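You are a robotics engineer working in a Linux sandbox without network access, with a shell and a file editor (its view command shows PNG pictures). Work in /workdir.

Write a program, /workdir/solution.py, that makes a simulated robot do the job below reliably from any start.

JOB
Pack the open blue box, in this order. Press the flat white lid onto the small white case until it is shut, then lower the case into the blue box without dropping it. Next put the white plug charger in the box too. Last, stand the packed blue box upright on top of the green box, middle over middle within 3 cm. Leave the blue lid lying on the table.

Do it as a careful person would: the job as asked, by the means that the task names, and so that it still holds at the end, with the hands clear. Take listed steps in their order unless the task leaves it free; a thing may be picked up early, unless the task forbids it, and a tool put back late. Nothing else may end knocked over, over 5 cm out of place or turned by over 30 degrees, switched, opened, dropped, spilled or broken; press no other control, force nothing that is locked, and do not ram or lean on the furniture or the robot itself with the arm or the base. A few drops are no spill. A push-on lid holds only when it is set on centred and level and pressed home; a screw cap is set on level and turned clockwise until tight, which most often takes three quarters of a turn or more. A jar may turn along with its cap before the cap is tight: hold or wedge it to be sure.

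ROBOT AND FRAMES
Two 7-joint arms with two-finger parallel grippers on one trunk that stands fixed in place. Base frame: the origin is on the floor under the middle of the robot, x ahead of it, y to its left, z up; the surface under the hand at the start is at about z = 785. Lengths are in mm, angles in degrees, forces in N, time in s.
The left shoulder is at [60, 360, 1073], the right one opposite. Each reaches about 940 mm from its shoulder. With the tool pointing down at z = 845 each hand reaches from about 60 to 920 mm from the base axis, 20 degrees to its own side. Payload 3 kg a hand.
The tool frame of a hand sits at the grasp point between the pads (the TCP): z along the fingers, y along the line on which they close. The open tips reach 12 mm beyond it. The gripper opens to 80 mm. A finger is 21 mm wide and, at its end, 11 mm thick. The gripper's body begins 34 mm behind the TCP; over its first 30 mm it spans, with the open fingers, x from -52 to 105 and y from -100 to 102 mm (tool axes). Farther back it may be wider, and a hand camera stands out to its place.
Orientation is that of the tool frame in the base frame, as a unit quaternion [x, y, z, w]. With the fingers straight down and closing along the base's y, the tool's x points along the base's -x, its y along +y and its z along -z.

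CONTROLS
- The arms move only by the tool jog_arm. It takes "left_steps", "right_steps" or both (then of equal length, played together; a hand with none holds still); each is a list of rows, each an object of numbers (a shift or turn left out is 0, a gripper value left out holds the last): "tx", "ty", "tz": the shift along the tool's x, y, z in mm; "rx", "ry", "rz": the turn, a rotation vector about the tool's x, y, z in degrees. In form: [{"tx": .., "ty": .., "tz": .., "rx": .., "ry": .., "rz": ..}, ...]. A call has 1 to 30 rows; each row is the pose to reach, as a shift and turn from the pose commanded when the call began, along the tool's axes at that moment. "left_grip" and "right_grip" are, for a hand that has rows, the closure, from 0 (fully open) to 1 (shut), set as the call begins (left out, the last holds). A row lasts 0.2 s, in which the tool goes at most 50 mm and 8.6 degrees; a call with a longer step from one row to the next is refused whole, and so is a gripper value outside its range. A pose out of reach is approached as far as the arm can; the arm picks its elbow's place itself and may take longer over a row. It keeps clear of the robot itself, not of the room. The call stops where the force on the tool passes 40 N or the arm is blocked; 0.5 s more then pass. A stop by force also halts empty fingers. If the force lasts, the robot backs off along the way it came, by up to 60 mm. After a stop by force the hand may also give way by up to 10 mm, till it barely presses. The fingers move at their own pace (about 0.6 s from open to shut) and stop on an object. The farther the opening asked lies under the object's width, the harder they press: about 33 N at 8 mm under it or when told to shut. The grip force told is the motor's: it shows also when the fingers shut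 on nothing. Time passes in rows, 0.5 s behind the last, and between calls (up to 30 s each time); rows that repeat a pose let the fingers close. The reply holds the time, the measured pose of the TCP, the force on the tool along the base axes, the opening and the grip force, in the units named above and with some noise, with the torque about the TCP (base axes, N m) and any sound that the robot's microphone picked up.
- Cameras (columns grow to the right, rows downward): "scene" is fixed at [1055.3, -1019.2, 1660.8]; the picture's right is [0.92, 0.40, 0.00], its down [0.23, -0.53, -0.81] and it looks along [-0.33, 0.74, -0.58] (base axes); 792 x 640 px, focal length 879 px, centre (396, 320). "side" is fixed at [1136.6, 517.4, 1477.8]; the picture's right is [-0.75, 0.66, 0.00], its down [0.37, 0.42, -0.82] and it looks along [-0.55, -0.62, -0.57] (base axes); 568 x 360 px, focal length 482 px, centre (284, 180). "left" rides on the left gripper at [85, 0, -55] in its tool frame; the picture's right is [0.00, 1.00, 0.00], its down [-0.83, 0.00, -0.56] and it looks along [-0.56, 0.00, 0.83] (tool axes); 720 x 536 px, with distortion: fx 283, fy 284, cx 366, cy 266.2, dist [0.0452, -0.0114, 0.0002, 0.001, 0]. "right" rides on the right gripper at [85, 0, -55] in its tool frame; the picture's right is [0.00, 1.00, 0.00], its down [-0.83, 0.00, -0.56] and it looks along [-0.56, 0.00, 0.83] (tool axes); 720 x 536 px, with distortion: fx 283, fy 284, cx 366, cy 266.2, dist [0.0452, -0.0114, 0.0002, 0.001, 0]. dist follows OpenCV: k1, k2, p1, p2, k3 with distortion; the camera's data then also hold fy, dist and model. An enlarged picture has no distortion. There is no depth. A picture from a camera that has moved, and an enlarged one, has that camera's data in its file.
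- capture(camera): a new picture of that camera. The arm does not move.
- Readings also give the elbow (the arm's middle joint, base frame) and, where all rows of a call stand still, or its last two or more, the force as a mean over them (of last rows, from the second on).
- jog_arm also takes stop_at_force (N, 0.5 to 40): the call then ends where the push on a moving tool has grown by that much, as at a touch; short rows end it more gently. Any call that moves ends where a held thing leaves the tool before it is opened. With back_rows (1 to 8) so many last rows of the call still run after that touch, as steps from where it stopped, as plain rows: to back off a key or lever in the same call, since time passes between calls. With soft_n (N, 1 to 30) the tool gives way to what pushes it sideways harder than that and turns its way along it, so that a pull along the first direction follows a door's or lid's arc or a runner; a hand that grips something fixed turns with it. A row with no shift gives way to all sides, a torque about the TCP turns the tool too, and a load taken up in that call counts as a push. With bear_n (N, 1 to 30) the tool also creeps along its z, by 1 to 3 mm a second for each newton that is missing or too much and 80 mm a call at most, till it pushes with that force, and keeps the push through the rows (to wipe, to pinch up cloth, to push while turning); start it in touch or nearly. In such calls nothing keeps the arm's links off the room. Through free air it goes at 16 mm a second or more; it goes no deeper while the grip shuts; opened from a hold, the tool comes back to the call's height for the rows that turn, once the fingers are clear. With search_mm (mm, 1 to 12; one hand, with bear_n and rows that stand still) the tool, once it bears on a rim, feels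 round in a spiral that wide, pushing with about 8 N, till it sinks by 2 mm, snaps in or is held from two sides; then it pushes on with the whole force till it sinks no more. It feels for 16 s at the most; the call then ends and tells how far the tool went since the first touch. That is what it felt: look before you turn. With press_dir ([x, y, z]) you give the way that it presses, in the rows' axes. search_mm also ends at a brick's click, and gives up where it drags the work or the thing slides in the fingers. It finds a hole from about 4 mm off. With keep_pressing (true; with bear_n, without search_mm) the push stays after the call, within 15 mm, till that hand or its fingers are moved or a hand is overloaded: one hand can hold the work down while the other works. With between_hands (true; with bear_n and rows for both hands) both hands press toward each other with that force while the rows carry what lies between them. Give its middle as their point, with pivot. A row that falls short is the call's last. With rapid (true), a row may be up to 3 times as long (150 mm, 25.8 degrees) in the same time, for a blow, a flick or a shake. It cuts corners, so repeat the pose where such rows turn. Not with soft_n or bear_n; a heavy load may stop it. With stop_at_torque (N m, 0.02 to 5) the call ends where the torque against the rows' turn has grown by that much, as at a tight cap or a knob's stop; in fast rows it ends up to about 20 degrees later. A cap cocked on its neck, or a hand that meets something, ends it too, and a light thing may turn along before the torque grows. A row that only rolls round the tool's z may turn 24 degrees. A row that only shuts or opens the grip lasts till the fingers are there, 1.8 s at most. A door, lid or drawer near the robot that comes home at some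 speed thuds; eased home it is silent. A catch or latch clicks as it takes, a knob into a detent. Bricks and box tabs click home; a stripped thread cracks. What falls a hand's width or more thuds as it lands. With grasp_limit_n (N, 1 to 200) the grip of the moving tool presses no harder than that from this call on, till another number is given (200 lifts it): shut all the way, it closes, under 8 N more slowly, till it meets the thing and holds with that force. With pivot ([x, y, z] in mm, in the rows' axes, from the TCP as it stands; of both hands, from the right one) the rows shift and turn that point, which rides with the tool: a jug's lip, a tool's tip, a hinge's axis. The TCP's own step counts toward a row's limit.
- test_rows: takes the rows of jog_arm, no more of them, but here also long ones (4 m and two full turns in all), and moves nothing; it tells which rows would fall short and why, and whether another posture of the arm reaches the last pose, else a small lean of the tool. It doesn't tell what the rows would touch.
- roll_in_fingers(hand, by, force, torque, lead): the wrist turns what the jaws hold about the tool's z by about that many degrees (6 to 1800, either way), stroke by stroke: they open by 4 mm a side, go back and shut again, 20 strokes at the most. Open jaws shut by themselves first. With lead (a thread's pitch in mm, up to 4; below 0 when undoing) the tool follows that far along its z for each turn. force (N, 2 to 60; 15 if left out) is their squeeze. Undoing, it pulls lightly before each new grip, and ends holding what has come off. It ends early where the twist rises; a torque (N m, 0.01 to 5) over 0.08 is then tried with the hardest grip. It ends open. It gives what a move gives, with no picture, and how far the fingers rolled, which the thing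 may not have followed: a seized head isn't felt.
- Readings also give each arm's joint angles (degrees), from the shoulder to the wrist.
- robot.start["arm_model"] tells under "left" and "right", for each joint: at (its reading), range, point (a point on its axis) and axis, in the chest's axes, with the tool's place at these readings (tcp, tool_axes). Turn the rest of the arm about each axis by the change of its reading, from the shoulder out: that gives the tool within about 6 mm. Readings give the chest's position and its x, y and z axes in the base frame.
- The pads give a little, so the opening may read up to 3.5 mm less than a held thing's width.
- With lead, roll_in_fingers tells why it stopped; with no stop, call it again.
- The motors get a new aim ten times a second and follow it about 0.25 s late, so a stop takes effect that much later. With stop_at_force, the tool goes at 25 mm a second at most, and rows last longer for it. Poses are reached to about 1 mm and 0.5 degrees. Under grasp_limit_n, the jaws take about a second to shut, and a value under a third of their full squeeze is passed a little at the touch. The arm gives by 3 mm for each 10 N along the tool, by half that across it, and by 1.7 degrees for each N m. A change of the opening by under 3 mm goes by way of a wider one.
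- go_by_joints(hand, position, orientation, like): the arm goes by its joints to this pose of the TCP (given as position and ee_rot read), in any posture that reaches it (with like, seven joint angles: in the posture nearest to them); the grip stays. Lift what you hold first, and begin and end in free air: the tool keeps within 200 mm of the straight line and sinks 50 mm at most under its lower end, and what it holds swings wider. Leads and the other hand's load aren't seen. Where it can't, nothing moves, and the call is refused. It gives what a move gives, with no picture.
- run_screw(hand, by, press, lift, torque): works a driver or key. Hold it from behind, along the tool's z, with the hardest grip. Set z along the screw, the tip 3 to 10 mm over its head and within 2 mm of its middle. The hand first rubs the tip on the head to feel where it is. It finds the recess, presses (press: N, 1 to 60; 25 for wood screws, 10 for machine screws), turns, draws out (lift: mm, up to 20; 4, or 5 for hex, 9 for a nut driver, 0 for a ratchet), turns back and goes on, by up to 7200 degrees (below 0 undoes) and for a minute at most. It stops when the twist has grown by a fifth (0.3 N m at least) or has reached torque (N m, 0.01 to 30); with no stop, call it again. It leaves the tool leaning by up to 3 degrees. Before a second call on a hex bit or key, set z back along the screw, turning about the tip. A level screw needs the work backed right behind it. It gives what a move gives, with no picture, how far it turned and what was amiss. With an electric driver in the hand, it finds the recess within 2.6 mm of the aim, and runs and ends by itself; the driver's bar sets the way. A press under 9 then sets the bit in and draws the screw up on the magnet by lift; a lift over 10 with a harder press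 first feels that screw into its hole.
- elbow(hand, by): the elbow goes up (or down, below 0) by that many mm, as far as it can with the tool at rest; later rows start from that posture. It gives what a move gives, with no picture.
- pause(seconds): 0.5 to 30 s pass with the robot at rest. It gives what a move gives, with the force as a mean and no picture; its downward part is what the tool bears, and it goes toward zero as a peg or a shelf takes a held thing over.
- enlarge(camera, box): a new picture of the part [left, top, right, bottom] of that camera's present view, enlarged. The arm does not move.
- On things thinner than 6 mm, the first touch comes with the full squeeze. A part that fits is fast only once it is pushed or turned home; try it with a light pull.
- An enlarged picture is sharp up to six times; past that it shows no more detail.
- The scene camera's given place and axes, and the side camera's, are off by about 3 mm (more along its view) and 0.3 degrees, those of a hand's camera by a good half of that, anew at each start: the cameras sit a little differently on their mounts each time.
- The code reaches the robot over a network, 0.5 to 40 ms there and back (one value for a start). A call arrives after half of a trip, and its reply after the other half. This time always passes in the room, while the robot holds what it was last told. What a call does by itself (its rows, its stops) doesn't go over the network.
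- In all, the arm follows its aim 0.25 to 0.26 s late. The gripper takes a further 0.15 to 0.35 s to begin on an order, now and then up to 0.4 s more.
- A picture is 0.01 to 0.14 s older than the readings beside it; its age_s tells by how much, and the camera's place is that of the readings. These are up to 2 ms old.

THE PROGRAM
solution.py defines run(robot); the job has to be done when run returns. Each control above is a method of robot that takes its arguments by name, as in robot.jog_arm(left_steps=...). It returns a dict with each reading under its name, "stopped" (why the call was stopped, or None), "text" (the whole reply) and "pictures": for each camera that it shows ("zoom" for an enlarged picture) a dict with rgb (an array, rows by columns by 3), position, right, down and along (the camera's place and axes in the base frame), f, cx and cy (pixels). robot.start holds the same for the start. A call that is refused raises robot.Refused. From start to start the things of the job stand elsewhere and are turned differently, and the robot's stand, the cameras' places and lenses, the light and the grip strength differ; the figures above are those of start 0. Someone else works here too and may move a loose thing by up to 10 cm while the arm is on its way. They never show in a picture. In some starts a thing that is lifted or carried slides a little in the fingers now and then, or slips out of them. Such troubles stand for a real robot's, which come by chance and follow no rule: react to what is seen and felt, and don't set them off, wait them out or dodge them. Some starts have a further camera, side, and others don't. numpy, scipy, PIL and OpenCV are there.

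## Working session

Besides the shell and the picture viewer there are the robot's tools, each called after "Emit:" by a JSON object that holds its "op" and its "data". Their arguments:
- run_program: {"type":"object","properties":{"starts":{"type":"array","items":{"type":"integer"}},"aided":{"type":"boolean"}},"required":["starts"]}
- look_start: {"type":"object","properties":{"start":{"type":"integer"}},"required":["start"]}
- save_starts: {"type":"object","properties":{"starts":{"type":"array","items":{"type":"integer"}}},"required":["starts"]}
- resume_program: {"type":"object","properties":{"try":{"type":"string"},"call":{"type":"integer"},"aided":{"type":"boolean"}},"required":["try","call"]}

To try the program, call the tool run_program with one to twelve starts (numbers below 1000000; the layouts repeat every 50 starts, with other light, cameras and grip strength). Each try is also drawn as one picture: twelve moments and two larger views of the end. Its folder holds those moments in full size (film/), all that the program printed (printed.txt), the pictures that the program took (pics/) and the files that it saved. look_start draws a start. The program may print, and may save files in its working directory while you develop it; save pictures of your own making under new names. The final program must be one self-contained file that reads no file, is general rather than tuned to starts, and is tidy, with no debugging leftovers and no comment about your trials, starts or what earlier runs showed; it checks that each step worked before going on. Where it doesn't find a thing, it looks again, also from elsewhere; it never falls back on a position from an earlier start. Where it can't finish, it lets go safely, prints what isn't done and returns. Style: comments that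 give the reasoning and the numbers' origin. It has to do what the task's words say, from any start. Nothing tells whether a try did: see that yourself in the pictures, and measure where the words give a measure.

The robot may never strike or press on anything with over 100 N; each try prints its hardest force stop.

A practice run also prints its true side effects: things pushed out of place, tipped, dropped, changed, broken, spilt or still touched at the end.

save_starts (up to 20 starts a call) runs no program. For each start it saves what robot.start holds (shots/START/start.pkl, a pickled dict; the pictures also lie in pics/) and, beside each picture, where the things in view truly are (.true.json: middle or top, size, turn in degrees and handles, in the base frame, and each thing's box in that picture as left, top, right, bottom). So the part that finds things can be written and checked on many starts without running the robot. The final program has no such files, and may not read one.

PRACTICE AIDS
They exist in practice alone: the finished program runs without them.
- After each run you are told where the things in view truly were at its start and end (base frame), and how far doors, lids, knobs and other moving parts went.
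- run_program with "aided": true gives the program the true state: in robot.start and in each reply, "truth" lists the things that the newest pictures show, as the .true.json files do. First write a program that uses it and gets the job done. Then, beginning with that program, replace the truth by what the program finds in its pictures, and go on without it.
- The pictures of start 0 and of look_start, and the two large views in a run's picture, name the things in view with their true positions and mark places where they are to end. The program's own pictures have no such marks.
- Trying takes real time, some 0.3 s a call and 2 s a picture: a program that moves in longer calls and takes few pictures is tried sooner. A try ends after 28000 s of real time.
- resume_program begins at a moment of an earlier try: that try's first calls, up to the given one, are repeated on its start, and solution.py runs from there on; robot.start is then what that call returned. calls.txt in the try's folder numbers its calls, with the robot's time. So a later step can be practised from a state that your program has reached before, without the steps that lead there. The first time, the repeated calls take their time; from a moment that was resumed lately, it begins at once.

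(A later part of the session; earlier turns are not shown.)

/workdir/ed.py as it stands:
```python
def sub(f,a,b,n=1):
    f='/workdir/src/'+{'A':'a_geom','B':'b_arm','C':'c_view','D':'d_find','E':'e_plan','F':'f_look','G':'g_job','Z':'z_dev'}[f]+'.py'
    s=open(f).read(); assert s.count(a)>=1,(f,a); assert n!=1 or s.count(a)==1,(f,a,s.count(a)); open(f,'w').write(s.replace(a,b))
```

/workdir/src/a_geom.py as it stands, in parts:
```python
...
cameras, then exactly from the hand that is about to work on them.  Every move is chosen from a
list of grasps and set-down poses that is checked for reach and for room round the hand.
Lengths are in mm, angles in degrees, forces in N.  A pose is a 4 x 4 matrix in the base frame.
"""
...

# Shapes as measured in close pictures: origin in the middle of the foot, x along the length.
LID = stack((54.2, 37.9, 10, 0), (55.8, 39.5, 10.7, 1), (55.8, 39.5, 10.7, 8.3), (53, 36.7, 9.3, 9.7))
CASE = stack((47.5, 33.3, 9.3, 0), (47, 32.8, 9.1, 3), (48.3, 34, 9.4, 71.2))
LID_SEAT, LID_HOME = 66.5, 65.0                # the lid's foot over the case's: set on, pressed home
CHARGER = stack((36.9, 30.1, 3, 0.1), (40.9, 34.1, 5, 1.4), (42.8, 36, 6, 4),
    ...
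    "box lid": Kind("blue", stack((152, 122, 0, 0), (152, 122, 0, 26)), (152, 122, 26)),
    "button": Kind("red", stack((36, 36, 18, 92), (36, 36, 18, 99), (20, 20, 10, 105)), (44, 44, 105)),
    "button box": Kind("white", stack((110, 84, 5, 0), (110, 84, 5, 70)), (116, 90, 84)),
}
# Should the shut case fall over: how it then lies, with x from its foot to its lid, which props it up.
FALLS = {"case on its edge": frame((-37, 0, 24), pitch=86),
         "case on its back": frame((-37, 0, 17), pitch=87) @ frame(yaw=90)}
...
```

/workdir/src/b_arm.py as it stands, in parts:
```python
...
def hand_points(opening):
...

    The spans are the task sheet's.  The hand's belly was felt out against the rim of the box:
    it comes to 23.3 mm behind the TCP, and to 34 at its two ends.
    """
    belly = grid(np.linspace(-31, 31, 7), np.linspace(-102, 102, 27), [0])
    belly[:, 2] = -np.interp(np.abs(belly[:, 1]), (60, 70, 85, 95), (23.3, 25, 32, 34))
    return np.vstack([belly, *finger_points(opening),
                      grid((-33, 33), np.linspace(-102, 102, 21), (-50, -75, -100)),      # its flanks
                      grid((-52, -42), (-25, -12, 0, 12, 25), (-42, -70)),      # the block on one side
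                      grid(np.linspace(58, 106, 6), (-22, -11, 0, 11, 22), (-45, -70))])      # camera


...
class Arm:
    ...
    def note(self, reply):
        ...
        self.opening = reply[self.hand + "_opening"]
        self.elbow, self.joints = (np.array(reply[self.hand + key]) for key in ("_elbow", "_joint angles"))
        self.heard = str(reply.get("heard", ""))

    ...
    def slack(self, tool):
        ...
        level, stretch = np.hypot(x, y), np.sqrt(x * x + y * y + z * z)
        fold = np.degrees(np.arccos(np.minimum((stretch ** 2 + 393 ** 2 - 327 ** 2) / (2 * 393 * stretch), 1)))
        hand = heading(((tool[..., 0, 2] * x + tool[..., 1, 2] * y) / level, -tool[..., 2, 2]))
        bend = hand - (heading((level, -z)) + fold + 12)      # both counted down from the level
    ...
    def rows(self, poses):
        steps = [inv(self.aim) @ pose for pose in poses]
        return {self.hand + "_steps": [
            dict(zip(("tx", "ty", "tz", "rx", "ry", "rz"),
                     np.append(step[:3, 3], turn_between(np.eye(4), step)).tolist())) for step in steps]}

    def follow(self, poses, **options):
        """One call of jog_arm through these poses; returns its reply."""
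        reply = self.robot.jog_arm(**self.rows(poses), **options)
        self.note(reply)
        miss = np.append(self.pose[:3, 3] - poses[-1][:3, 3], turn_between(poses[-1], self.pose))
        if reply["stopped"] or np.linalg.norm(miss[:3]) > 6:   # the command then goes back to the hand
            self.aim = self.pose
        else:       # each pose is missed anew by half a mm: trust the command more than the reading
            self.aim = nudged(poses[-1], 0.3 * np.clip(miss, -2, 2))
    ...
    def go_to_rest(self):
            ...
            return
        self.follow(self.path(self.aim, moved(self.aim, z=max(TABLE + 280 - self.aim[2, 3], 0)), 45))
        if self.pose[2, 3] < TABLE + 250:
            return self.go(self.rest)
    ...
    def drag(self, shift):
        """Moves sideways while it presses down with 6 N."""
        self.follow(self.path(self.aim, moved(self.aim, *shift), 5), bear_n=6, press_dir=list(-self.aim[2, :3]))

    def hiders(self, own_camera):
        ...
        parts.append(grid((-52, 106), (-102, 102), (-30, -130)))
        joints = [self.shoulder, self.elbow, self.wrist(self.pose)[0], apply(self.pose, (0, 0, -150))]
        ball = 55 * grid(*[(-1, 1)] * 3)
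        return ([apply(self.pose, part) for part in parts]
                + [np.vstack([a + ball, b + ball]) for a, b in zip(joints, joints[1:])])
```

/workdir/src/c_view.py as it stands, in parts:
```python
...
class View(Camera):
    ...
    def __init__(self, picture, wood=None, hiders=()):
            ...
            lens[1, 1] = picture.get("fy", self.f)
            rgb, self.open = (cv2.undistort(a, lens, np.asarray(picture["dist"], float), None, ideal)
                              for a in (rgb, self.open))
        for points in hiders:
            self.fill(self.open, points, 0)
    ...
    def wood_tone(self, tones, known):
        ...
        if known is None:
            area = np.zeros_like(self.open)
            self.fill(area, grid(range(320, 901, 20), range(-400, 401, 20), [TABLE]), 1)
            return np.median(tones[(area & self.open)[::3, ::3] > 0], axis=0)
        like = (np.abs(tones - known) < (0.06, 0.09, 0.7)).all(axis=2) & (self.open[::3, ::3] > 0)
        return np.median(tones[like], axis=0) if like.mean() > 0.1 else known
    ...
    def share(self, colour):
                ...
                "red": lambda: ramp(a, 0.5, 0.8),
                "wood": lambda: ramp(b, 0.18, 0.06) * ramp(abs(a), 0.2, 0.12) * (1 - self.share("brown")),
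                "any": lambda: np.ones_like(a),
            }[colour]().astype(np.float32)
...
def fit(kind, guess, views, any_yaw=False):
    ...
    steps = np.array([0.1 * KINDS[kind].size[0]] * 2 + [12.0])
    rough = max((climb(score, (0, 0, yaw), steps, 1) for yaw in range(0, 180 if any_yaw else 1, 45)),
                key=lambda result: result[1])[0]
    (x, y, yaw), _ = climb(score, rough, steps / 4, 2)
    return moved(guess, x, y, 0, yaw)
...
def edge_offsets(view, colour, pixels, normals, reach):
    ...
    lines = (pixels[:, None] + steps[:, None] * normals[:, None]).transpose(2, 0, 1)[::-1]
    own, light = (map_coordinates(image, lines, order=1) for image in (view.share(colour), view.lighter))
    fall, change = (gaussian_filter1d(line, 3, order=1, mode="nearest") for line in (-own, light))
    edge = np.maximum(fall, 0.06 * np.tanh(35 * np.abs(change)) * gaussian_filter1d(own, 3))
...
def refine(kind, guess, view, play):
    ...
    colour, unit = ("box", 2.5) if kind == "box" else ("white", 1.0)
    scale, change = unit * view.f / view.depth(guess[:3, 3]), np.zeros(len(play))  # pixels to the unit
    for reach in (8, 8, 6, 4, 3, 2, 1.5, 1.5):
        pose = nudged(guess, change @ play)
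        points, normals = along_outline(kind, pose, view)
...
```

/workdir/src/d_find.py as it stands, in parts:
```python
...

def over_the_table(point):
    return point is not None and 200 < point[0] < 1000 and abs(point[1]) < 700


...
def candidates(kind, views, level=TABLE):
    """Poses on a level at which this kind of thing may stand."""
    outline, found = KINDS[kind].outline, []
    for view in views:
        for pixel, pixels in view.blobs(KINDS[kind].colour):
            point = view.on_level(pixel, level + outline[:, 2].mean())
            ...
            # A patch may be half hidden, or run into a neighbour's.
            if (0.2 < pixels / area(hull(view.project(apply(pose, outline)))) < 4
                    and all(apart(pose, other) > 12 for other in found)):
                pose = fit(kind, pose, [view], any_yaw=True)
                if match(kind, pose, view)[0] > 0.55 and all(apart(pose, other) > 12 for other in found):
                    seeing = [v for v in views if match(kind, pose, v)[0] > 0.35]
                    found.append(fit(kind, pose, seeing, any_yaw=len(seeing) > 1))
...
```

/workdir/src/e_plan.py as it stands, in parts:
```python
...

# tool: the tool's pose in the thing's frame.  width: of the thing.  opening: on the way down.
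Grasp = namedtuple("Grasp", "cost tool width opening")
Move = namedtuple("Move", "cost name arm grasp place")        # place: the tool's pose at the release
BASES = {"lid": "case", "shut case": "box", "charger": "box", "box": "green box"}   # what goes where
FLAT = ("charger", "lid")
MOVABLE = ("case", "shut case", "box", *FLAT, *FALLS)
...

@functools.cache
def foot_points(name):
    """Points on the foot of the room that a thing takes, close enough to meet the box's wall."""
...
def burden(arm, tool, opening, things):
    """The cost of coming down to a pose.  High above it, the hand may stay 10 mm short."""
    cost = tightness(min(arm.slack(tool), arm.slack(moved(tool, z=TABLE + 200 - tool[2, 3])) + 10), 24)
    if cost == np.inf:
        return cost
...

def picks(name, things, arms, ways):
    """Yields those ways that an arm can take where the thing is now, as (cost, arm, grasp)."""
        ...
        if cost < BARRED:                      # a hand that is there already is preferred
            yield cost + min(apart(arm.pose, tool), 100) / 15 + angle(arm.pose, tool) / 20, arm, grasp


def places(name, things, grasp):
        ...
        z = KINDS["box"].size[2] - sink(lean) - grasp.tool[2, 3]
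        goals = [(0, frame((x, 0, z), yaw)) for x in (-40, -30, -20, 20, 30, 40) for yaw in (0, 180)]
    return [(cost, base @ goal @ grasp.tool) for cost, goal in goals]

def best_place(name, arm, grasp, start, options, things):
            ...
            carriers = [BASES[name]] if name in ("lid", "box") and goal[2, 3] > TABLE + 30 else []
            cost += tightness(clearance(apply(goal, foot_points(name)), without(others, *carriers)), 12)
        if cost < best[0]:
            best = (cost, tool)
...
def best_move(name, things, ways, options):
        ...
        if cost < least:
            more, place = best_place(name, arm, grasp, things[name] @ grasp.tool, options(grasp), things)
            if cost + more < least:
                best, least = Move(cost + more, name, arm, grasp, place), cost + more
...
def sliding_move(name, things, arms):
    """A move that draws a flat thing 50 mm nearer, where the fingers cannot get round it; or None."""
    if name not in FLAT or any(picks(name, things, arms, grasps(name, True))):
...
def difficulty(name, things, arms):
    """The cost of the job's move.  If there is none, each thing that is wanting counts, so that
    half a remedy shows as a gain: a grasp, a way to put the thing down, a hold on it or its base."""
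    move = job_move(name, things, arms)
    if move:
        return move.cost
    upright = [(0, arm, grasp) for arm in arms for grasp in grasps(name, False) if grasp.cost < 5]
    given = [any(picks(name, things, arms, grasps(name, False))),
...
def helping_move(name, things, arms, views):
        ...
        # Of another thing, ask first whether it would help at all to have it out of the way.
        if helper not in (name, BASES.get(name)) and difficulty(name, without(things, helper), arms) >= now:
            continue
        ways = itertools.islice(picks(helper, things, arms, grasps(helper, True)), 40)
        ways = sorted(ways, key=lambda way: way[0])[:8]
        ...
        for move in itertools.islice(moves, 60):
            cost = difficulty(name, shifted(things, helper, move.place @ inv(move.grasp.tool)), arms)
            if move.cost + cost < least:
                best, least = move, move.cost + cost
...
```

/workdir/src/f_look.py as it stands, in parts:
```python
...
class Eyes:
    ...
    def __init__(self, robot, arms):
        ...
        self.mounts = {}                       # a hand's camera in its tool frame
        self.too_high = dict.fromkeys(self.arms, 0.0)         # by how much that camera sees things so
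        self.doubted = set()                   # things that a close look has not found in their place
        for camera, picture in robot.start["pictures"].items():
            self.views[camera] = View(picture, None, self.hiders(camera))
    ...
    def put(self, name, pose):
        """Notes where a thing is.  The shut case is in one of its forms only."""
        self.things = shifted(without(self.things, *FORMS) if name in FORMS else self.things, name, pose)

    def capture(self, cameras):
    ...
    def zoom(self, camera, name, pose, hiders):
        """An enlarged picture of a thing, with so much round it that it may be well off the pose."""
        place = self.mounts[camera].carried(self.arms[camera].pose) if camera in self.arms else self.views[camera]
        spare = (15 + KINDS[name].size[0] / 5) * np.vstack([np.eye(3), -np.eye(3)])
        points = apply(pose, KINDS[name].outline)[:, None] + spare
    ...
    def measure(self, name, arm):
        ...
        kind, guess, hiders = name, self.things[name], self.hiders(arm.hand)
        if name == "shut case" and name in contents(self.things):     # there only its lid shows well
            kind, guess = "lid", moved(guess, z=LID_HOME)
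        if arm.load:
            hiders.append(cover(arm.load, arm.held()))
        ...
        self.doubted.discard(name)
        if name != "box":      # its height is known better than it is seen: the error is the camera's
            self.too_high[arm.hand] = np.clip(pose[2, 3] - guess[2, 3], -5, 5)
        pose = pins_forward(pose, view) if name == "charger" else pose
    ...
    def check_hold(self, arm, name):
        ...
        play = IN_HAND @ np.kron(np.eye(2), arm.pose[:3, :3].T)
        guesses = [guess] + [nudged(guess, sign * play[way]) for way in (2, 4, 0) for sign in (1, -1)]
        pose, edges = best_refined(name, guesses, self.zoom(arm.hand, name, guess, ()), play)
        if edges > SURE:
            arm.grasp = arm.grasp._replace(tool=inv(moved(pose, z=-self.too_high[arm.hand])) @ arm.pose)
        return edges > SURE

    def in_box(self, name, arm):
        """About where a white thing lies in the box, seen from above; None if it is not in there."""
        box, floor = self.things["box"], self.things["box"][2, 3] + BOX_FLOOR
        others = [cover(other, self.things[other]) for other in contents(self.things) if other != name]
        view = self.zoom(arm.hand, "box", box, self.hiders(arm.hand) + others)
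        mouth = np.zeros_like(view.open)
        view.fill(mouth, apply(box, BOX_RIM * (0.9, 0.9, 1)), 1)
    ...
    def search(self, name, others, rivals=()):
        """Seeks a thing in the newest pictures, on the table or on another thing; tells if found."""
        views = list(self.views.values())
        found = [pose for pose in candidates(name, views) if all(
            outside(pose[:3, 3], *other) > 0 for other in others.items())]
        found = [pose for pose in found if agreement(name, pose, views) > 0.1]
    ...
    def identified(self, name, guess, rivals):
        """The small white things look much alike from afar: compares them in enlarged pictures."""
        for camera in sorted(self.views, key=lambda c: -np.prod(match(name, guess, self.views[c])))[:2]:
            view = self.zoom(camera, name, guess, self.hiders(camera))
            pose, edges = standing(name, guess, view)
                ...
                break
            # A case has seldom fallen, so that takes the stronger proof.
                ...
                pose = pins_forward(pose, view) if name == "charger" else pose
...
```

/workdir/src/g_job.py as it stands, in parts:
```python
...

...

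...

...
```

```bash
cd /workdir && rm -rf src_v4 && cp -r src src_v4 && cat > /tmp/e7.py <<'EOF'
import sys; sys.path.insert(0, '/workdir')
from ed import sub
# ---- a_geom
sub('A', '''list of grasps and set-down poses that is checked for reach and for room round the hand.
Lengths''', '''list of grasps and set-down poses that is checked for reach and for room round the hand.  Each
step is checked by sight, touch or sound; after a setback the job looks again and goes on.

Lengths''')
sub('A', '''# Shapes as measured in close pictures: origin in the middle of the foot, x along the length.
LID = stack((54.2, 37.9, 10, 0), (55.8, 39.5, 10.7, 1), (55.8, 39.5, 10.7, 8.3), (53, 36.7, 9.3, 9.7))
''', '''# The things' measured shapes: origin in the middle of the foot, x along the length.
LID = stack((54.2, 37.9, 10, 0), (55.8, 39.5, 10.7, 1),
            (55.8, 39.5, 10.7, 8.3), (53, 36.7, 9.3, 9.7))
''')
sub('A', '''# the lid's foot over the case's: set on, pressed home''', '''# the lid's foot over the case's: set on, and shut''')
sub('A', '''    "button": Kind("red", stack((36, 36, 18, 92), (36, 36, 18, 99), (20, 20, 10, 105)), (44, 44, 105)),
''', '''    "button": Kind("red", stack((36, 36, 18, 92), (36, 36, 18, 99), (20, 20, 10, 105)),
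                   (44, 44, 105)),
''')
sub('A', '''# Should the shut case fall over: how it then lies, with x from its foot to its lid, which props it up.
''', '''# Should the shut case fall over, it lies with x from its foot to its lid.  The lid is wider than
# the case, and props that end up by 3 or 4 degrees.
''')
# ---- b_arm
sub('B', '''    The spans are the task sheet's.  The hand's belly was felt out against the rim of the box:
    it comes to 23.3 mm behind the TCP, and to 34 at its two ends.
''', '''    The spans are the task sheet's.  The hand's belly is curved: it measures 23.3 mm from the TCP
    in its middle, and the sheet's 34 at its two ends.
''')
sub('B', '''    return np.vstack([belly, *finger_points(opening),
                      grid((-33, 33), np.linspace(-102, 102, 21), (-50, -75, -100)),      # its flanks
                      grid((-52, -42), (-25, -12, 0, 12, 25), (-42, -70)),      # the block on one side
                      grid(np.linspace(58, 106, 6), (-22, -11, 0, 11, 22), (-45, -70))])      # camera
''', '''    flanks = grid((-33, 33), np.linspace(-102, 102, 21), (-50, -75, -100))
    camera = grid(np.linspace(58, 106, 6), (-22, -11, 0, 11, 22), (-45, -70))
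    block = grid((-52, -42), (-25, -12, 0, 12, 25), (-42, -70))           # opposite the camera
    return np.vstack([belly, *finger_points(opening), flanks, camera, block])
''')
sub('B', '''        self.elbow, self.joints = (np.array(reply[self.hand + key]) for key in ("_elbow", "_joint angles"))
''', '''        self.elbow = np.array(reply[self.hand + "_elbow"])
        self.joints = np.array(reply[self.hand + "_joint angles"])
''')
sub('B', '''        fold = np.degrees(np.arccos(np.minimum((stretch ** 2 + 393 ** 2 - 327 ** 2) / (2 * 393 * stretch), 1)))
''', '''        cosine = (stretch ** 2 + 393 ** 2 - 327 ** 2) / (2 * 393 * stretch)
        fold = np.degrees(np.arccos(np.minimum(cosine, 1)))
''')
sub('B', '''        steps = [inv(self.aim) @ pose for pose in poses]
        return {self.hand + "_steps": [
            dict(zip(("tx", "ty", "tz", "rx", "ry", "rz"),
                     np.append(step[:3, 3], turn_between(np.eye(4), step)).tolist())) for step in steps]}
''', '''        steps = [inv(self.aim) @ pose for pose in poses]
        values = [np.append(step[:3, 3], turn_between(np.eye(4), step)).tolist() for step in steps]
        return [dict(zip(("tx", "ty", "tz", "rx", "ry", "rz"), row)) for row in values]
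''')
sub('B', '''        reply = self.robot.jog_arm(**self.rows(poses), **options)
''', '''        reply = self.robot.jog_arm(**{self.hand + "_steps": self.rows(poses)}, **options)
''')
sub('B', '''        if reply["stopped"] or np.linalg.norm(miss[:3]) > 6:   # the command then goes back to the hand
            self.aim = self.pose
''', '''        if reply["stopped"] or np.linalg.norm(miss[:3]) > 6:
            self.aim = self.pose               # the command has then gone back to the hand
''')
sub('B', '''        self.follow(self.path(self.aim, moved(self.aim, z=max(TABLE + 280 - self.aim[2, 3], 0)), 45))
''', '''        rise = max(TABLE + 280 - self.aim[2, 3], 0)
        self.follow(self.path(self.aim, moved(self.aim, z=rise), 45))
''')
sub('B', '''        self.follow(self.path(self.aim, moved(self.aim, *shift), 5), bear_n=6, press_dir=list(-self.aim[2, :3]))
''', '''        poses = self.path(self.aim, moved(self.aim, *shift), 5)
        self.follow(poses, bear_n=6, press_dir=(-self.aim[2, :3]).tolist())
''')
sub('B', '''        joints = [self.shoulder, self.elbow, self.wrist(self.pose)[0], apply(self.pose, (0, 0, -150))]
        ball = 55 * grid(*[(-1, 1)] * 3)
''', '''        flange = apply(self.pose, (0, 0, -150))
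        joints = [self.shoulder, self.elbow, self.wrist(self.pose)[0], flange]
        ball = 55 * grid(*[(-1, 1)] * 3)       # the links are about 110 mm thick
''')
# ---- c_view
sub('C', '''            rgb, self.open = (cv2.undistort(a, lens, np.asarray(picture["dist"], float), None, ideal)
                              for a in (rgb, self.open))
''', '''            dist = np.asarray(picture["dist"], float)
            rgb, self.open = (cv2.undistort(a, lens, dist, None, ideal) for a in (rgb, self.open))
''')
sub('C', '''            area = np.zeros_like(self.open)
            self.fill(area, grid(range(320, 901, 20), range(-400, 401, 20), [TABLE]), 1)
            return np.median(tones[(area & self.open)[::3, ::3] > 0], axis=0)
''', '''            table = np.zeros_like(self.open)
            self.fill(table, grid(range(320, 901, 20), range(-400, 401, 20), [TABLE]), 1)
            return np.median(tones[(table & self.open)[::3, ::3] > 0], axis=0)
''')
sub('C', '''                "wood": lambda: ramp(b, 0.18, 0.06) * ramp(abs(a), 0.2, 0.12) * (1 - self.share("brown")),
''', '''                "wood": lambda: (ramp(b, 0.18, 0.06) * ramp(abs(a), 0.2, 0.12)
                                 * (1 - self.share("brown"))),
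''')
sub('C', '''    rough = max((climb(score, (0, 0, yaw), steps, 1) for yaw in range(0, 180 if any_yaw else 1, 45)),
                key=lambda result: result[1])[0]
''', '''    results = [climb(score, (0, 0, yaw), steps, 1) for yaw in range(0, 180 if any_yaw else 1, 45)]
    rough = max(results, key=lambda result: result[1])[0]
''')
sub('C', '''    own, light = (map_coordinates(image, lines, order=1) for image in (view.share(colour), view.lighter))
''', '''    own = map_coordinates(view.share(colour), lines, order=1)
    light = map_coordinates(view.lighter, lines, order=1)
''')
sub('C', '''    scale, change = unit * view.f / view.depth(guess[:3, 3]), np.zeros(len(play))  # pixels to the unit
    for reach in (8, 8, 6, 4, 3, 2, 1.5, 1.5):
''', '''    scale = unit * view.f / view.depth(guess[:3, 3])          # pixels to the unit
    change = np.zeros(len(play))
    for reach in (8, 8, 6, 4, 3, 2, 1.5, 1.5):                # edges are sought ever closer by
''')
# ---- d_find
sub('D', '''            if (0.2 < pixels / area(hull(view.project(apply(pose, outline)))) < 4
                    and all(apart(pose, other) > 12 for other in found)):
                pose = fit(kind, pose, [view], any_yaw=True)
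                if match(kind, pose, view)[0] > 0.55 and all(apart(pose, other) > 12 for other in found):
''', '''            if 0.2 < pixels / area(hull(view.project(apply(pose, outline)))) < 4 and is_new(pose):
                pose = fit(kind, pose, [view], any_yaw=True)
                if match(kind, pose, view)[0] > 0.55 and is_new(pose):
''')
sub('D', '''    outline, found = KINDS[kind].outline, []
    for view in views:
''', '''    def is_new(pose):
        return all(apart(pose, other) > 12 for other in found)

    outline, found = KINDS[kind].outline, []
    for view in views:
''')
sub('D', '''def over_the_table(point):
''', '''def over_the_table(point):
    """Whether a point is on that part of the table which the arms can get at."""
''')
# ---- e_plan
sub('E', '''# tool: the tool's pose in the thing's frame.  width: of the thing.  opening: on the way down.
Grasp''', '''# Costs only rank the choices; one unit is as unwelcome as a degree of lean in the hand.
# tool: the tool's pose in the thing's frame.  width: of the thing.  opening: on the way down.
Grasp''')
sub('E', '''Move = namedtuple("Move", "cost name arm grasp place")        # place: the tool's pose at the release
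BASES = {"lid": "case", "shut case": "box", "charger": "box", "box": "green box"}   # what goes where
''', '''Move = namedtuple("Move", "cost name arm grasp place")        # place: the tool's pose at the end
BASES = {"lid": "case", "shut case": "box", "charger": "box", "box": "green box"}     # where to
''')
sub('E', '''    cost = tightness(min(arm.slack(tool), arm.slack(moved(tool, z=TABLE + 200 - tool[2, 3])) + 10), 24)
''', '''    above = moved(tool, z=TABLE + 200 - tool[2, 3])
    cost = tightness(min(arm.slack(tool), arm.slack(above) + 10), 24)
''')
s = open('/workdir/src/e_plan.py').read()
a, b = s.index('@functools.cache\ndef grasps('), s.index('def picks(')
s = s[:a] + '''def wall_grasps():
    """The box is wider than the jaws, so they go astride a wall: best the middle of a long one."""
    length, width, height = KINDS["box"].size
    for yaw in range(0, 360, 90):
        wall = ((length if yaw % 180 else width) - BOX_WALL) / 2
        for side, along, lean in grid((1, -1), (0, -25, 25), range(-20, 21, 10)):
            tool = frame((along, side * wall, height - sink(lean)), pitch=lean) @ DOWN
            yield Grasp(2 * abs(lean) + abs(along) + (15 if yaw % 180 else 0) / 2,
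                        frame(yaw=yaw) @ tool, BOX_WALL, BOX_WALL + SPARE)


def fallen_grasps(name, awkward):
    """By the lid, 33 mm from the middle; best with half of the lean before it is stood up."""
    _, width, height = KINDS[name].size
    for lean, half in grid(range(-55 if awkward else 5, 66, 10), (0, 180)):
        tool = frame((33, 0, height - 16), pitch=lean) @ frame(yaw=half) @ DOWN
        yield Grasp(abs(lean if awkward else lean - 45), tool, width, width + SPARE)


def pinch_grasps(name, awkward):
    """Across a small thing, from above."""
    length, width, height = KINDS[name].size
    # With more lean the lid shows against the grey floor, and the charger stays high in the box.
    most = 10 if name in FLAT else 30
    styles = [(lean, 0, 0, 0) for lean in range(-most, most + 1, 10)]
    if awkward:
        styles = grid(range(-55, 56, 5), (-1, 0, 1), (-1, 0, 1), (0,) if name == "lid" else (0, 10))
        styles = [(lean, along, side, roll) for lean, along, side, roll in styles if side or not roll]
    # The fingers reach 18 mm down a thing (12 down the shut case, which is to go deep into the
    # box), but keep 2.2 mm off the table.
    tips = max(height - (12 if name == "shut case" else 18), 2.2)
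    for yaw in range(0, 360, 180 if name == "charger" else 90):           # never on the pins
        across, face = (length, width) if yaw % 180 else (width, length - 2 * KINDS[name].ahead)
        for lean, along, side, roll in styles:
            # Off the middle, the pads stay 13 mm from the face's end and the near finger 6 away.
            offset = (along * (face / 2 - 13), side * (34 - across / 2), 0)
            tool = frame(offset, pitch=lean, roll=-side * roll) @ DOWN
            opening = 80 if side else min(across + SPARE, 80)
            tool[2, 3] = tips - apply(tool, np.vstack(finger_points(opening)))[:, 2].min()
            cost = abs(lean) + 12 * abs(along) + 25 * abs(side) + 2 * roll
            yield Grasp(cost, frame(yaw=yaw) @ tool, across, opening)
            if name == "shut case" and cost == 0:             # in the box the jaws cannot open wide
                yield Grasp(30, frame(yaw=yaw) @ tool, across, across + RELEASE)


@functools.cache
def grasps(name, awkward):
    """The ways to take a thing, the best first.  A leaning hand reaches further, but costs more.

    The awkward ways only serve to bring a thing nearer: the hand leans further, or also
    sideways, or stands off to one side so that the far finger draws the thing in.
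    """
    if name == "box":
        found = wall_grasps()
    else:
        found = (fallen_grasps if name in FALLS else pinch_grasps)(name, awkward)
    return sorted(found, key=lambda grasp: grasp.cost)


@functools.cache
def touches(name):
    """The ways to hold the shut fingertips 4.5 mm over the middle of a flat thing's top."""
    found, tips, spot = [], np.vstack(finger_points(0)), (0, 0, KINDS[name].size[2] + 4.5)
    for yaw, lean, roll in grid(range(0, 360, 20), range(-50, 51, 10), range(-20, 21, 10)):
        tool = frame((0, 0, 0), yaw, lean, roll) @ DOWN
        points = apply(tool, tips)
        lowest = points[points[:, 2] < points[:, 2].min() + 1].mean(axis=0)
        found.append(Grasp(abs(lean) + abs(roll), moved(tool, *(spot - lowest)), 0, 0))
    return sorted(found, key=lambda grasp: grasp.cost)


''' + s[b:]
s = s.replace("2 * abs(lean) + abs(along) + (15 if yaw % 180 else 0) / 2,", "2 * abs(lean) + abs(along) + (7.5 if yaw % 180 else 0),")
s = s.replace('''        styles = [(lean, along, side, roll) for lean, along, side, roll in styles if side or not roll]
''', '''        styles = [style for style in styles if style[2] or not style[3]]  # no roll without a side
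''')
open('/workdir/src/e_plan.py', 'w').write(s)
sub('E', '''            yield cost + min(apart(arm.pose, tool), 100) / 15 + angle(arm.pose, tool) / 20, arm, grasp
''', '''            way = min(apart(arm.pose, tool), 100) / 15 + angle(arm.pose, tool) / 20
            yield cost + way, arm, grasp
''')
sub('E', '''        goals = [(0, frame((x, 0, z), yaw)) for x in (-40, -30, -20, 20, 30, 40) for yaw in (0, 180)]
''', '''        spots = grid((-40, -30, -20, 20, 30, 40), (0, 180))
        goals = [(0, frame((x, 0, z), yaw)) for x, yaw in spots]
''')
sub('E', '''            cost += tightness(clearance(apply(goal, foot_points(name)), without(others, *carriers)), 12)
''', '''            room = clearance(apply(goal, foot_points(name)), without(others, *carriers))
            cost += tightness(room, 12)
''')
sub('E', '''            more, place = best_place(name, arm, grasp, things[name] @ grasp.tool, options(grasp), things)
''', '''            start = things[name] @ grasp.tool
            more, place = best_place(name, arm, grasp, start, options(grasp), things)
''')
sub('E', '''"""A move that draws a flat thing 50 mm nearer, where the fingers cannot get round it; or None."""''',
         '''"""A move that draws a flat thing 50 mm nearer if the fingers cannot get round it, or None."""''')
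sub('E', '''    """The cost of the job's move.  If there is none, each thing that is wanting counts, so that
    half a remedy shows as a gain: a grasp, a way to put the thing down, a hold on it or its base."""
''', '''    """The cost of the job's move.

    If there is none, each thing that is wanting counts, so that half a remedy shows as a gain:
    a grasp, a way to put the thing down, a hold on it or on its base.
    """
''')
sub('E', '''        if helper not in (name, BASES.get(name)) and difficulty(name, without(things, helper), arms) >= now:
            continue
''', '''        if (helper not in (name, BASES.get(name))
                and difficulty(name, without(things, helper), arms) >= now):
            continue
        # There are thousands of such moves: a few of the cheapest are enough to choose from.
''')
sub('E', '''            cost = difficulty(name, shifted(things, helper, move.place @ inv(move.grasp.tool)), arms)
''', '''            after = shifted(things, helper, move.place @ inv(move.grasp.tool))
            cost = difficulty(name, after, arms)
''')
# ---- f_look
sub('F', '''        self.too_high = dict.fromkeys(self.arms, 0.0)         # by how much that camera sees things so
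        self.doubted = set()                   # things that a close look has not found in their place
''', '''        self.too_high = dict.fromkeys(self.arms, 0.0)         # that camera's error in height
        self.doubted = set()                   # things that a close look has missed
''')
sub('F', '''        self.things = shifted(without(self.things, *FORMS) if name in FORMS else self.things, name, pose)
''', '''        things = without(self.things, *FORMS) if name in FORMS else self.things
        self.things = shifted(things, name, pose)
''')
sub('F', '''        """An enlarged picture of a thing, with so much round it that it may be well off the pose."""
        place = self.mounts[camera].carried(self.arms[camera].pose) if camera in self.arms else self.views[camera]
''', '''        """An enlarged picture of a thing, with room for it to be well off the pose."""
        place = self.views[camera]
        if camera in self.arms:
            place = self.mounts[camera].carried(self.arms[camera].pose)
''')
sub('F', '''        if name == "shut case" and name in contents(self.things):     # there only its lid shows well
            kind, guess = "lid", moved(guess, z=LID_HOME)
''', '''        if name == "shut case" and name in contents(self.things):
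            kind, guess = "lid", moved(guess, z=LID_HOME)     # in the box only its lid shows well
''')
sub('F', '''        if name != "box":      # its height is known better than it is seen: the error is the camera's
''', '''        # A small thing's height is known better than it is seen, so the error is the camera's:
        # about 2 mm by the task sheet, and hardly over 5.
        if name != "box":
''')
sub('F', '''        guesses = [guess] + [nudged(guess, sign * play[way]) for way in (2, 4, 0) for sign in (1, -1)]
        pose, edges = best_refined(name, guesses, self.zoom(arm.hand, name, guess, ()), play)
        if edges > SURE:
            arm.grasp = arm.grasp._replace(tool=inv(moved(pose, z=-self.too_high[arm.hand])) @ arm.pose)
''', '''        slid = [nudged(guess, sign * play[way]) for way in (2, 4, 0) for sign in (1, -1)]
        pose, edges = best_refined(name, [guess] + slid, self.zoom(arm.hand, name, guess, ()), play)
        if edges > SURE:
            pose = moved(pose, z=-self.too_high[arm.hand])
            arm.grasp = arm.grasp._replace(tool=inv(pose) @ arm.pose)
''')
sub('F', '''"""About where a white thing lies in the box, seen from above; None if it is not in there."""''',
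         '''"""About where a white thing lies in the box, seen from above; None if it is not there."""''')
sub('F', '''        others = [cover(other, self.things[other]) for other in contents(self.things) if other != name]
''', '''        others = [cover(other, self.things[other])
                  for other in contents(self.things) if other != name]
''')
sub('F', '''"""Seeks a thing in the newest pictures, on the table or on another thing; tells if found."""''',
         '''"""Seeks a thing in the newest pictures, on the table or on another; tells if found."""''')
sub('F', '''        for camera in sorted(self.views, key=lambda c: -np.prod(match(name, guess, self.views[c])))[:2]:
''', '''        cameras = sorted(self.views, key=lambda one: -np.prod(match(name, guess, self.views[one])))
        for camera in cameras[:2]:
''')
sub('F', '''            # A case has seldom fallen, so that takes the stronger proof.
            if edges > max(better, PLAIN if name in FALLS else SURE) and match(name, pose, view)[1] > 0.5:
''', '''            proof = PLAIN if name in FALLS else SURE          # the unlikely takes more proof
            if edges > max(better, proof) and match(name, pose, view)[1] > 0.5:
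''')
sub('F', '''            if any(self.search(form, without(self.things, *gone, *forms), alike - {form}) for form in forms):
''', '''            others = without(self.things, *gone, *forms)
            if any(self.search(form, others, alike - {form}) for form in forms):
''')
sub('F', '''            self.put("button box", fit("button box", self.things["button"], list(self.views.values()), True))
''', '''            views = list(self.views.values())
            self.put("button box", fit("button box", self.things["button"], views, any_yaw=True))
''')
# ---- g_job
sub('G', '''# Where the lid is tried: twice as measured, then round about, along the camera's view and across it.
SEATINGS = 1.5 * np.array([(0, 0), (0, 0), (1, 0), (-1, 0), (0, 1), (0, -1), (1, 1), (-1, -1), (1, -1), (-1, 1)])
''', '''# Where the lid is tried: twice as measured, then round about, in steps of the play that it has.
SEATINGS = 1.5 * np.array([(0, 0), (0, 0), (1, 0), (-1, 0), (0, 1), (0, -1),
                           (1, 1), (-1, -1), (1, -1), (-1, 1)])
''')
sub('G', '''        box, green, packed = self.things.get("box"), self.things.get("green box"), contents(self.things)
        stacked''', '''        box, green = self.things.get("box"), self.things.get("green box")
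        packed = contents(self.things)
        stacked''')
sub('G', '''        cased = "shut case" in packed and (self.lowered or not job_move("shut case", self.things, self.arms))
''', '''        cased = "shut case" in packed and (
            self.lowered or not job_move("shut case", self.things, self.arms))
''')
sub('G', '''        names = ["green box", "box"] + (["shut case"] if self.shut else ["case", "lid"]) + ["charger"]
''', '''        names = ["green box", "box", *(["shut case"] if self.shut else ["case", "lid"]), "charger"]
''')
sub('G', '''                points = np.vstack([points, apply(pose @ inv(arm.grasp.tool), foot_points(arm.load))])
''', '''                foot = apply(pose @ inv(arm.grasp.tool), foot_points(arm.load))
                points = np.vstack([points, foot])
''')
sub('G', '''        step = 25 if arm.load else 45
''', '''        step = 25 if arm.load else 45          # a row allows 50 mm; a load goes at half that pace
''')
sub('G', '''        halves = (0,) if name in FALLS else (0, 180)          # the other things grip alike both ways
''', '''        halves = (0,) if name in FALLS else (0, 180)          # the others grip alike both ways
''')
sub('G', '''        """Looks at a thing from close by, and comes over it.  Returns the tool's pose for the
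        grasp, or None if the move must be planned anew."""
''', '''        """Looks at a thing from close by, and comes over it.

        Returns the tool's pose for the grasp, or None if the move must be planned anew.
        """
''')
sub('G', '''"""Draws a flat thing along under the fingertips, which hold it better than the table does."""''',
         '''"""Draws a flat thing along under the fingertips, which hold it better than the table."""''')
sub('G', '''            move = direct or helping_move(name, self.things, self.arms, list(self.eyes.views.values()))
''', '''            views = list(self.eyes.views.values())
            move = direct or helping_move(name, self.things, self.arms, views)
''')
sub('G', '''        options = [(cost, frame((x, y, TABLE), yaw) @ arm.grasp.tool)
                   for cost, x, y in free_spots(name, self.things, self.arms, views) for yaw in range(0, 360, 30)]
''', '''        spots = free_spots(name, self.things, self.arms, views)
        options = [(cost, frame((x, y, TABLE), yaw) @ arm.grasp.tool)
                   for cost, x, y in spots for yaw in range(0, 360, 30)]
''')
sub('G', '''"""The load counts as another thing from now on; change leads from its old frame to the new."""''',
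         '''"""The load counts as another thing from now on; change is its old frame in the new one."""''')
sub('G', '''        box = self.things["box"]
        # 45 mm past the middle and 95 over the rim, the camera has the whole floor in its view.
        ways = [(arm, box @ frame((0, 0, 192), yaw, lean) @ DOWN @ frame((-45, 0, 0)))
                for arm in arms for yaw in (0, 90, 180, 270) for lean in (0, 15, -15)]
        arm, tool = min(ways, key=lambda way: angle(way[0].pose, way[1]) + 10 * max(0, -way[0].slack(way[1])))
''', '''        def effort(way):
            arm, tool = way
            return angle(arm.pose, tool) + 10 * max(0, -arm.slack(tool))

        # 45 mm past the middle and 95 over the rim, the camera has the whole floor in its view.
        tools = [self.things["box"] @ frame((0, 0, 192), yaw, lean) @ DOWN @ frame((-45, 0, 0))
                 for yaw in (0, 90, 180, 270) for lean in (0, 15, -15)]
        arm, tool = min(itertools.product(arms, tools), key=effort)
''')
sub('G', '''        """The lid goes over the rim only within 1.5 mm, so lid and case are measured from one
        place by one camera, whose errors then cancel.  On the rim it stays 4.5 mm too high."""
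''', '''        """Sets the lid on the case and presses it home.

        The lid goes over the rim only within 1.5 mm, so lid and case are measured from one place
        by one camera, whose errors then cancel.  On the rim it stays 4.5 mm too high, so it is
        pressed only where it has come down by more than half of that.
        """
''')
sub('G', '''            self.travel(arm, moved(tool, *(15 * back), 55))   # from here the lid hides little of the case
''', '''            self.travel(arm, moved(tool, *(15 * back), 55))   # there the lid hides little of it
''')
sub('G', '''"""Presses the lid till it snaps, at 10 to 15 N; if no snap is heard, tries it with a pull."""''',
         '''"""Presses the lid till it snaps, at 10 to 15 N; with no snap, tries it with a pull."""''')
sub('G', '''        """Lowers the case till it stands.  The hand is wider than the box, so the charger can
        only be let go with the hand just over the rim."""
''', '''        """Puts the case or the charger into the box, and looks that it is there.

        The case is lowered till it stands.  The hand is wider than the box, so the flat charger
        can only be let go from as deep as the fingers reach, with the hand just over the rim.
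        """
''')
sub('G', '''        self.travel(arm, moved(tool, *(apply(box, (0, 0, KINDS["box"].size[2] - 25)) + back - tool[:3, 3])))
''', '''        target = apply(box, (0, 0, KINDS["box"].size[2] - 25))
        self.travel(arm, moved(tool, *(target + back - tool[:3, 3])))
''')
sub('G', '''"""Both boxes are measured by the same cameras, before and after the blue one is set down."""''',
         '''"""Stands the box on the green one; the same cameras measure both, before and after."""''')
sub('G', '''        box = self.both_boxes(arm.held(), [camera for camera in self.eyes.views if camera != arm.hand])
        arm.grasp = arm.grasp._replace(tool=inv(box) @ arm.pose)
''', '''        cameras = [camera for camera in self.eyes.views if camera != arm.hand]
        arm.grasp = arm.grasp._replace(tool=inv(self.both_boxes(arm.held(), cameras)) @ arm.pose)
''')
sub('G', '''        for (x, y, yaw), arm in itertools.product(((720, 150, 0), (420, 150, 0), (650, 300, -100)), self.arms):
''', '''        for (x, y, yaw), arm in itertools.product(LOOKOUTS, self.arms):
''')
sub('G', '''PATIENCE = 12 ''', '''# Where the left hand looks for what is missing, as x, y and turn: far, near, and across the table.
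LOOKOUTS = ((720, 150, 0), (420, 150, 0), (650, 300, -100))
PATIENCE = 12 ''')
sub('G', '''# if it shows nowhere else, it gets another close look''', '''# what shows nowhere else gets another close look''')
sub('G', '''    def work(self):
''', '''    def work(self):
        """Does the steps that are still to do, in their order."""
''')
sub('G', '''    def clear_hands(self):
''', '''    def clear_hands(self):
        """Sets any load down on the table, and takes both arms out of the cameras' way."""
''')
EOF
python3 /tmp/e7.py; awk 'length>100{print FILENAME":"FNR": "length": "$0}' src/[a-y]_*.py
cat > /tmp/cmp.py <<'EOF'
import glob,numpy as np
def load(d):
    g={}; exec(''.join(open(f).read() for f in sorted(glob.glob('/workdir/%s/[a-y]_*.py'%d))),g); return g
A,B=load('src_v4'),load('src')
key=lambda g:(round(float(g.cost),3),round(float(g.width),3),round(float(g.opening),3),tuple(np.round(g.tool,3).ravel()+0.0))
for n in A['MOVABLE']:
    for aw in (False,True):
        a,b=A['grasps'](n,aw),B['grasps'](n,aw); print(n,aw,len(a),len(b),sorted(map(key,a))==sorted(map(key,b)),list(map(key,a))==list(map(key,b)))
print([list(map(key,A['touches'](n)))==list(map(key,B['touches'](n))) for n in A['FLAT']])
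EOF
python3 /tmp/cmp.py
```

```text
case False 28 28 True True
case True 1380 1380 True True
shut case False 32 32 True False
shut case True 1384 1384 True False
box False 120 120 True True
box True 120 120 True True
charger False 6 6 True True
charger True 690 690 True True
lid False 12 12 True True
lid True 828 828 True True
case on its edge False 14 14 True True
case on its edge True 26 26 True True
case on its back False 14 14 True True
case on its back True 26 26 True True
[True, True]
```

```bash
cd /workdir && (OMP_NUM_THREADS=1 timeout 560 python3 t_plan.py 0 40 7 > /tmp/p7.txt 2>&1 &  OMP_NUM_THREADS=1 timeout 560 python3 t_plan.py 0 40 8 > /tmp/p8.txt 2>&1; wait); wc -l /tmp/p7.txt /tmp/p8.txt; grep -E "NONE|Error|Traceback" /tmp/p7.txt /tmp/p8.txt | cut -c1-260; tail -n 3 /tmp/p7.txt | cut -c1-200
```

```text
  40 /tmp/p7.txt
  40 /tmp/p8.txt
  80 total
37 2s  | [CASE l64/10/34 d190] l40/10/58 | r37/0/41 | r35/0/36 | r20/0/6
38 1s  | l30/10/58 | r35/0/41 | r52/10/36 | r26/0/6
39 1s  | [CASE l65/10/34 d245] l27/10/58 | r41/0/41 | r46/10/36 | r25/0/6
```

```bash
cd /workdir && cat src/[a-y]_*.py > solution.py && python3 -c "import solution" && wc -l solution.py && grep -n -i -E "open\(|import |trial|start [0-9]|debug|TODO|truth" solution.py
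```

```text
1557 solution.py
10:import copy
11:import functools
12:import itertools
13:from collections import namedtuple
15:import cv2
16:import numpy as np
17:from scipy.ndimage import gaussian_filter1d, map_coordinates
18:from scipy.spatial.transform import Rotation
```

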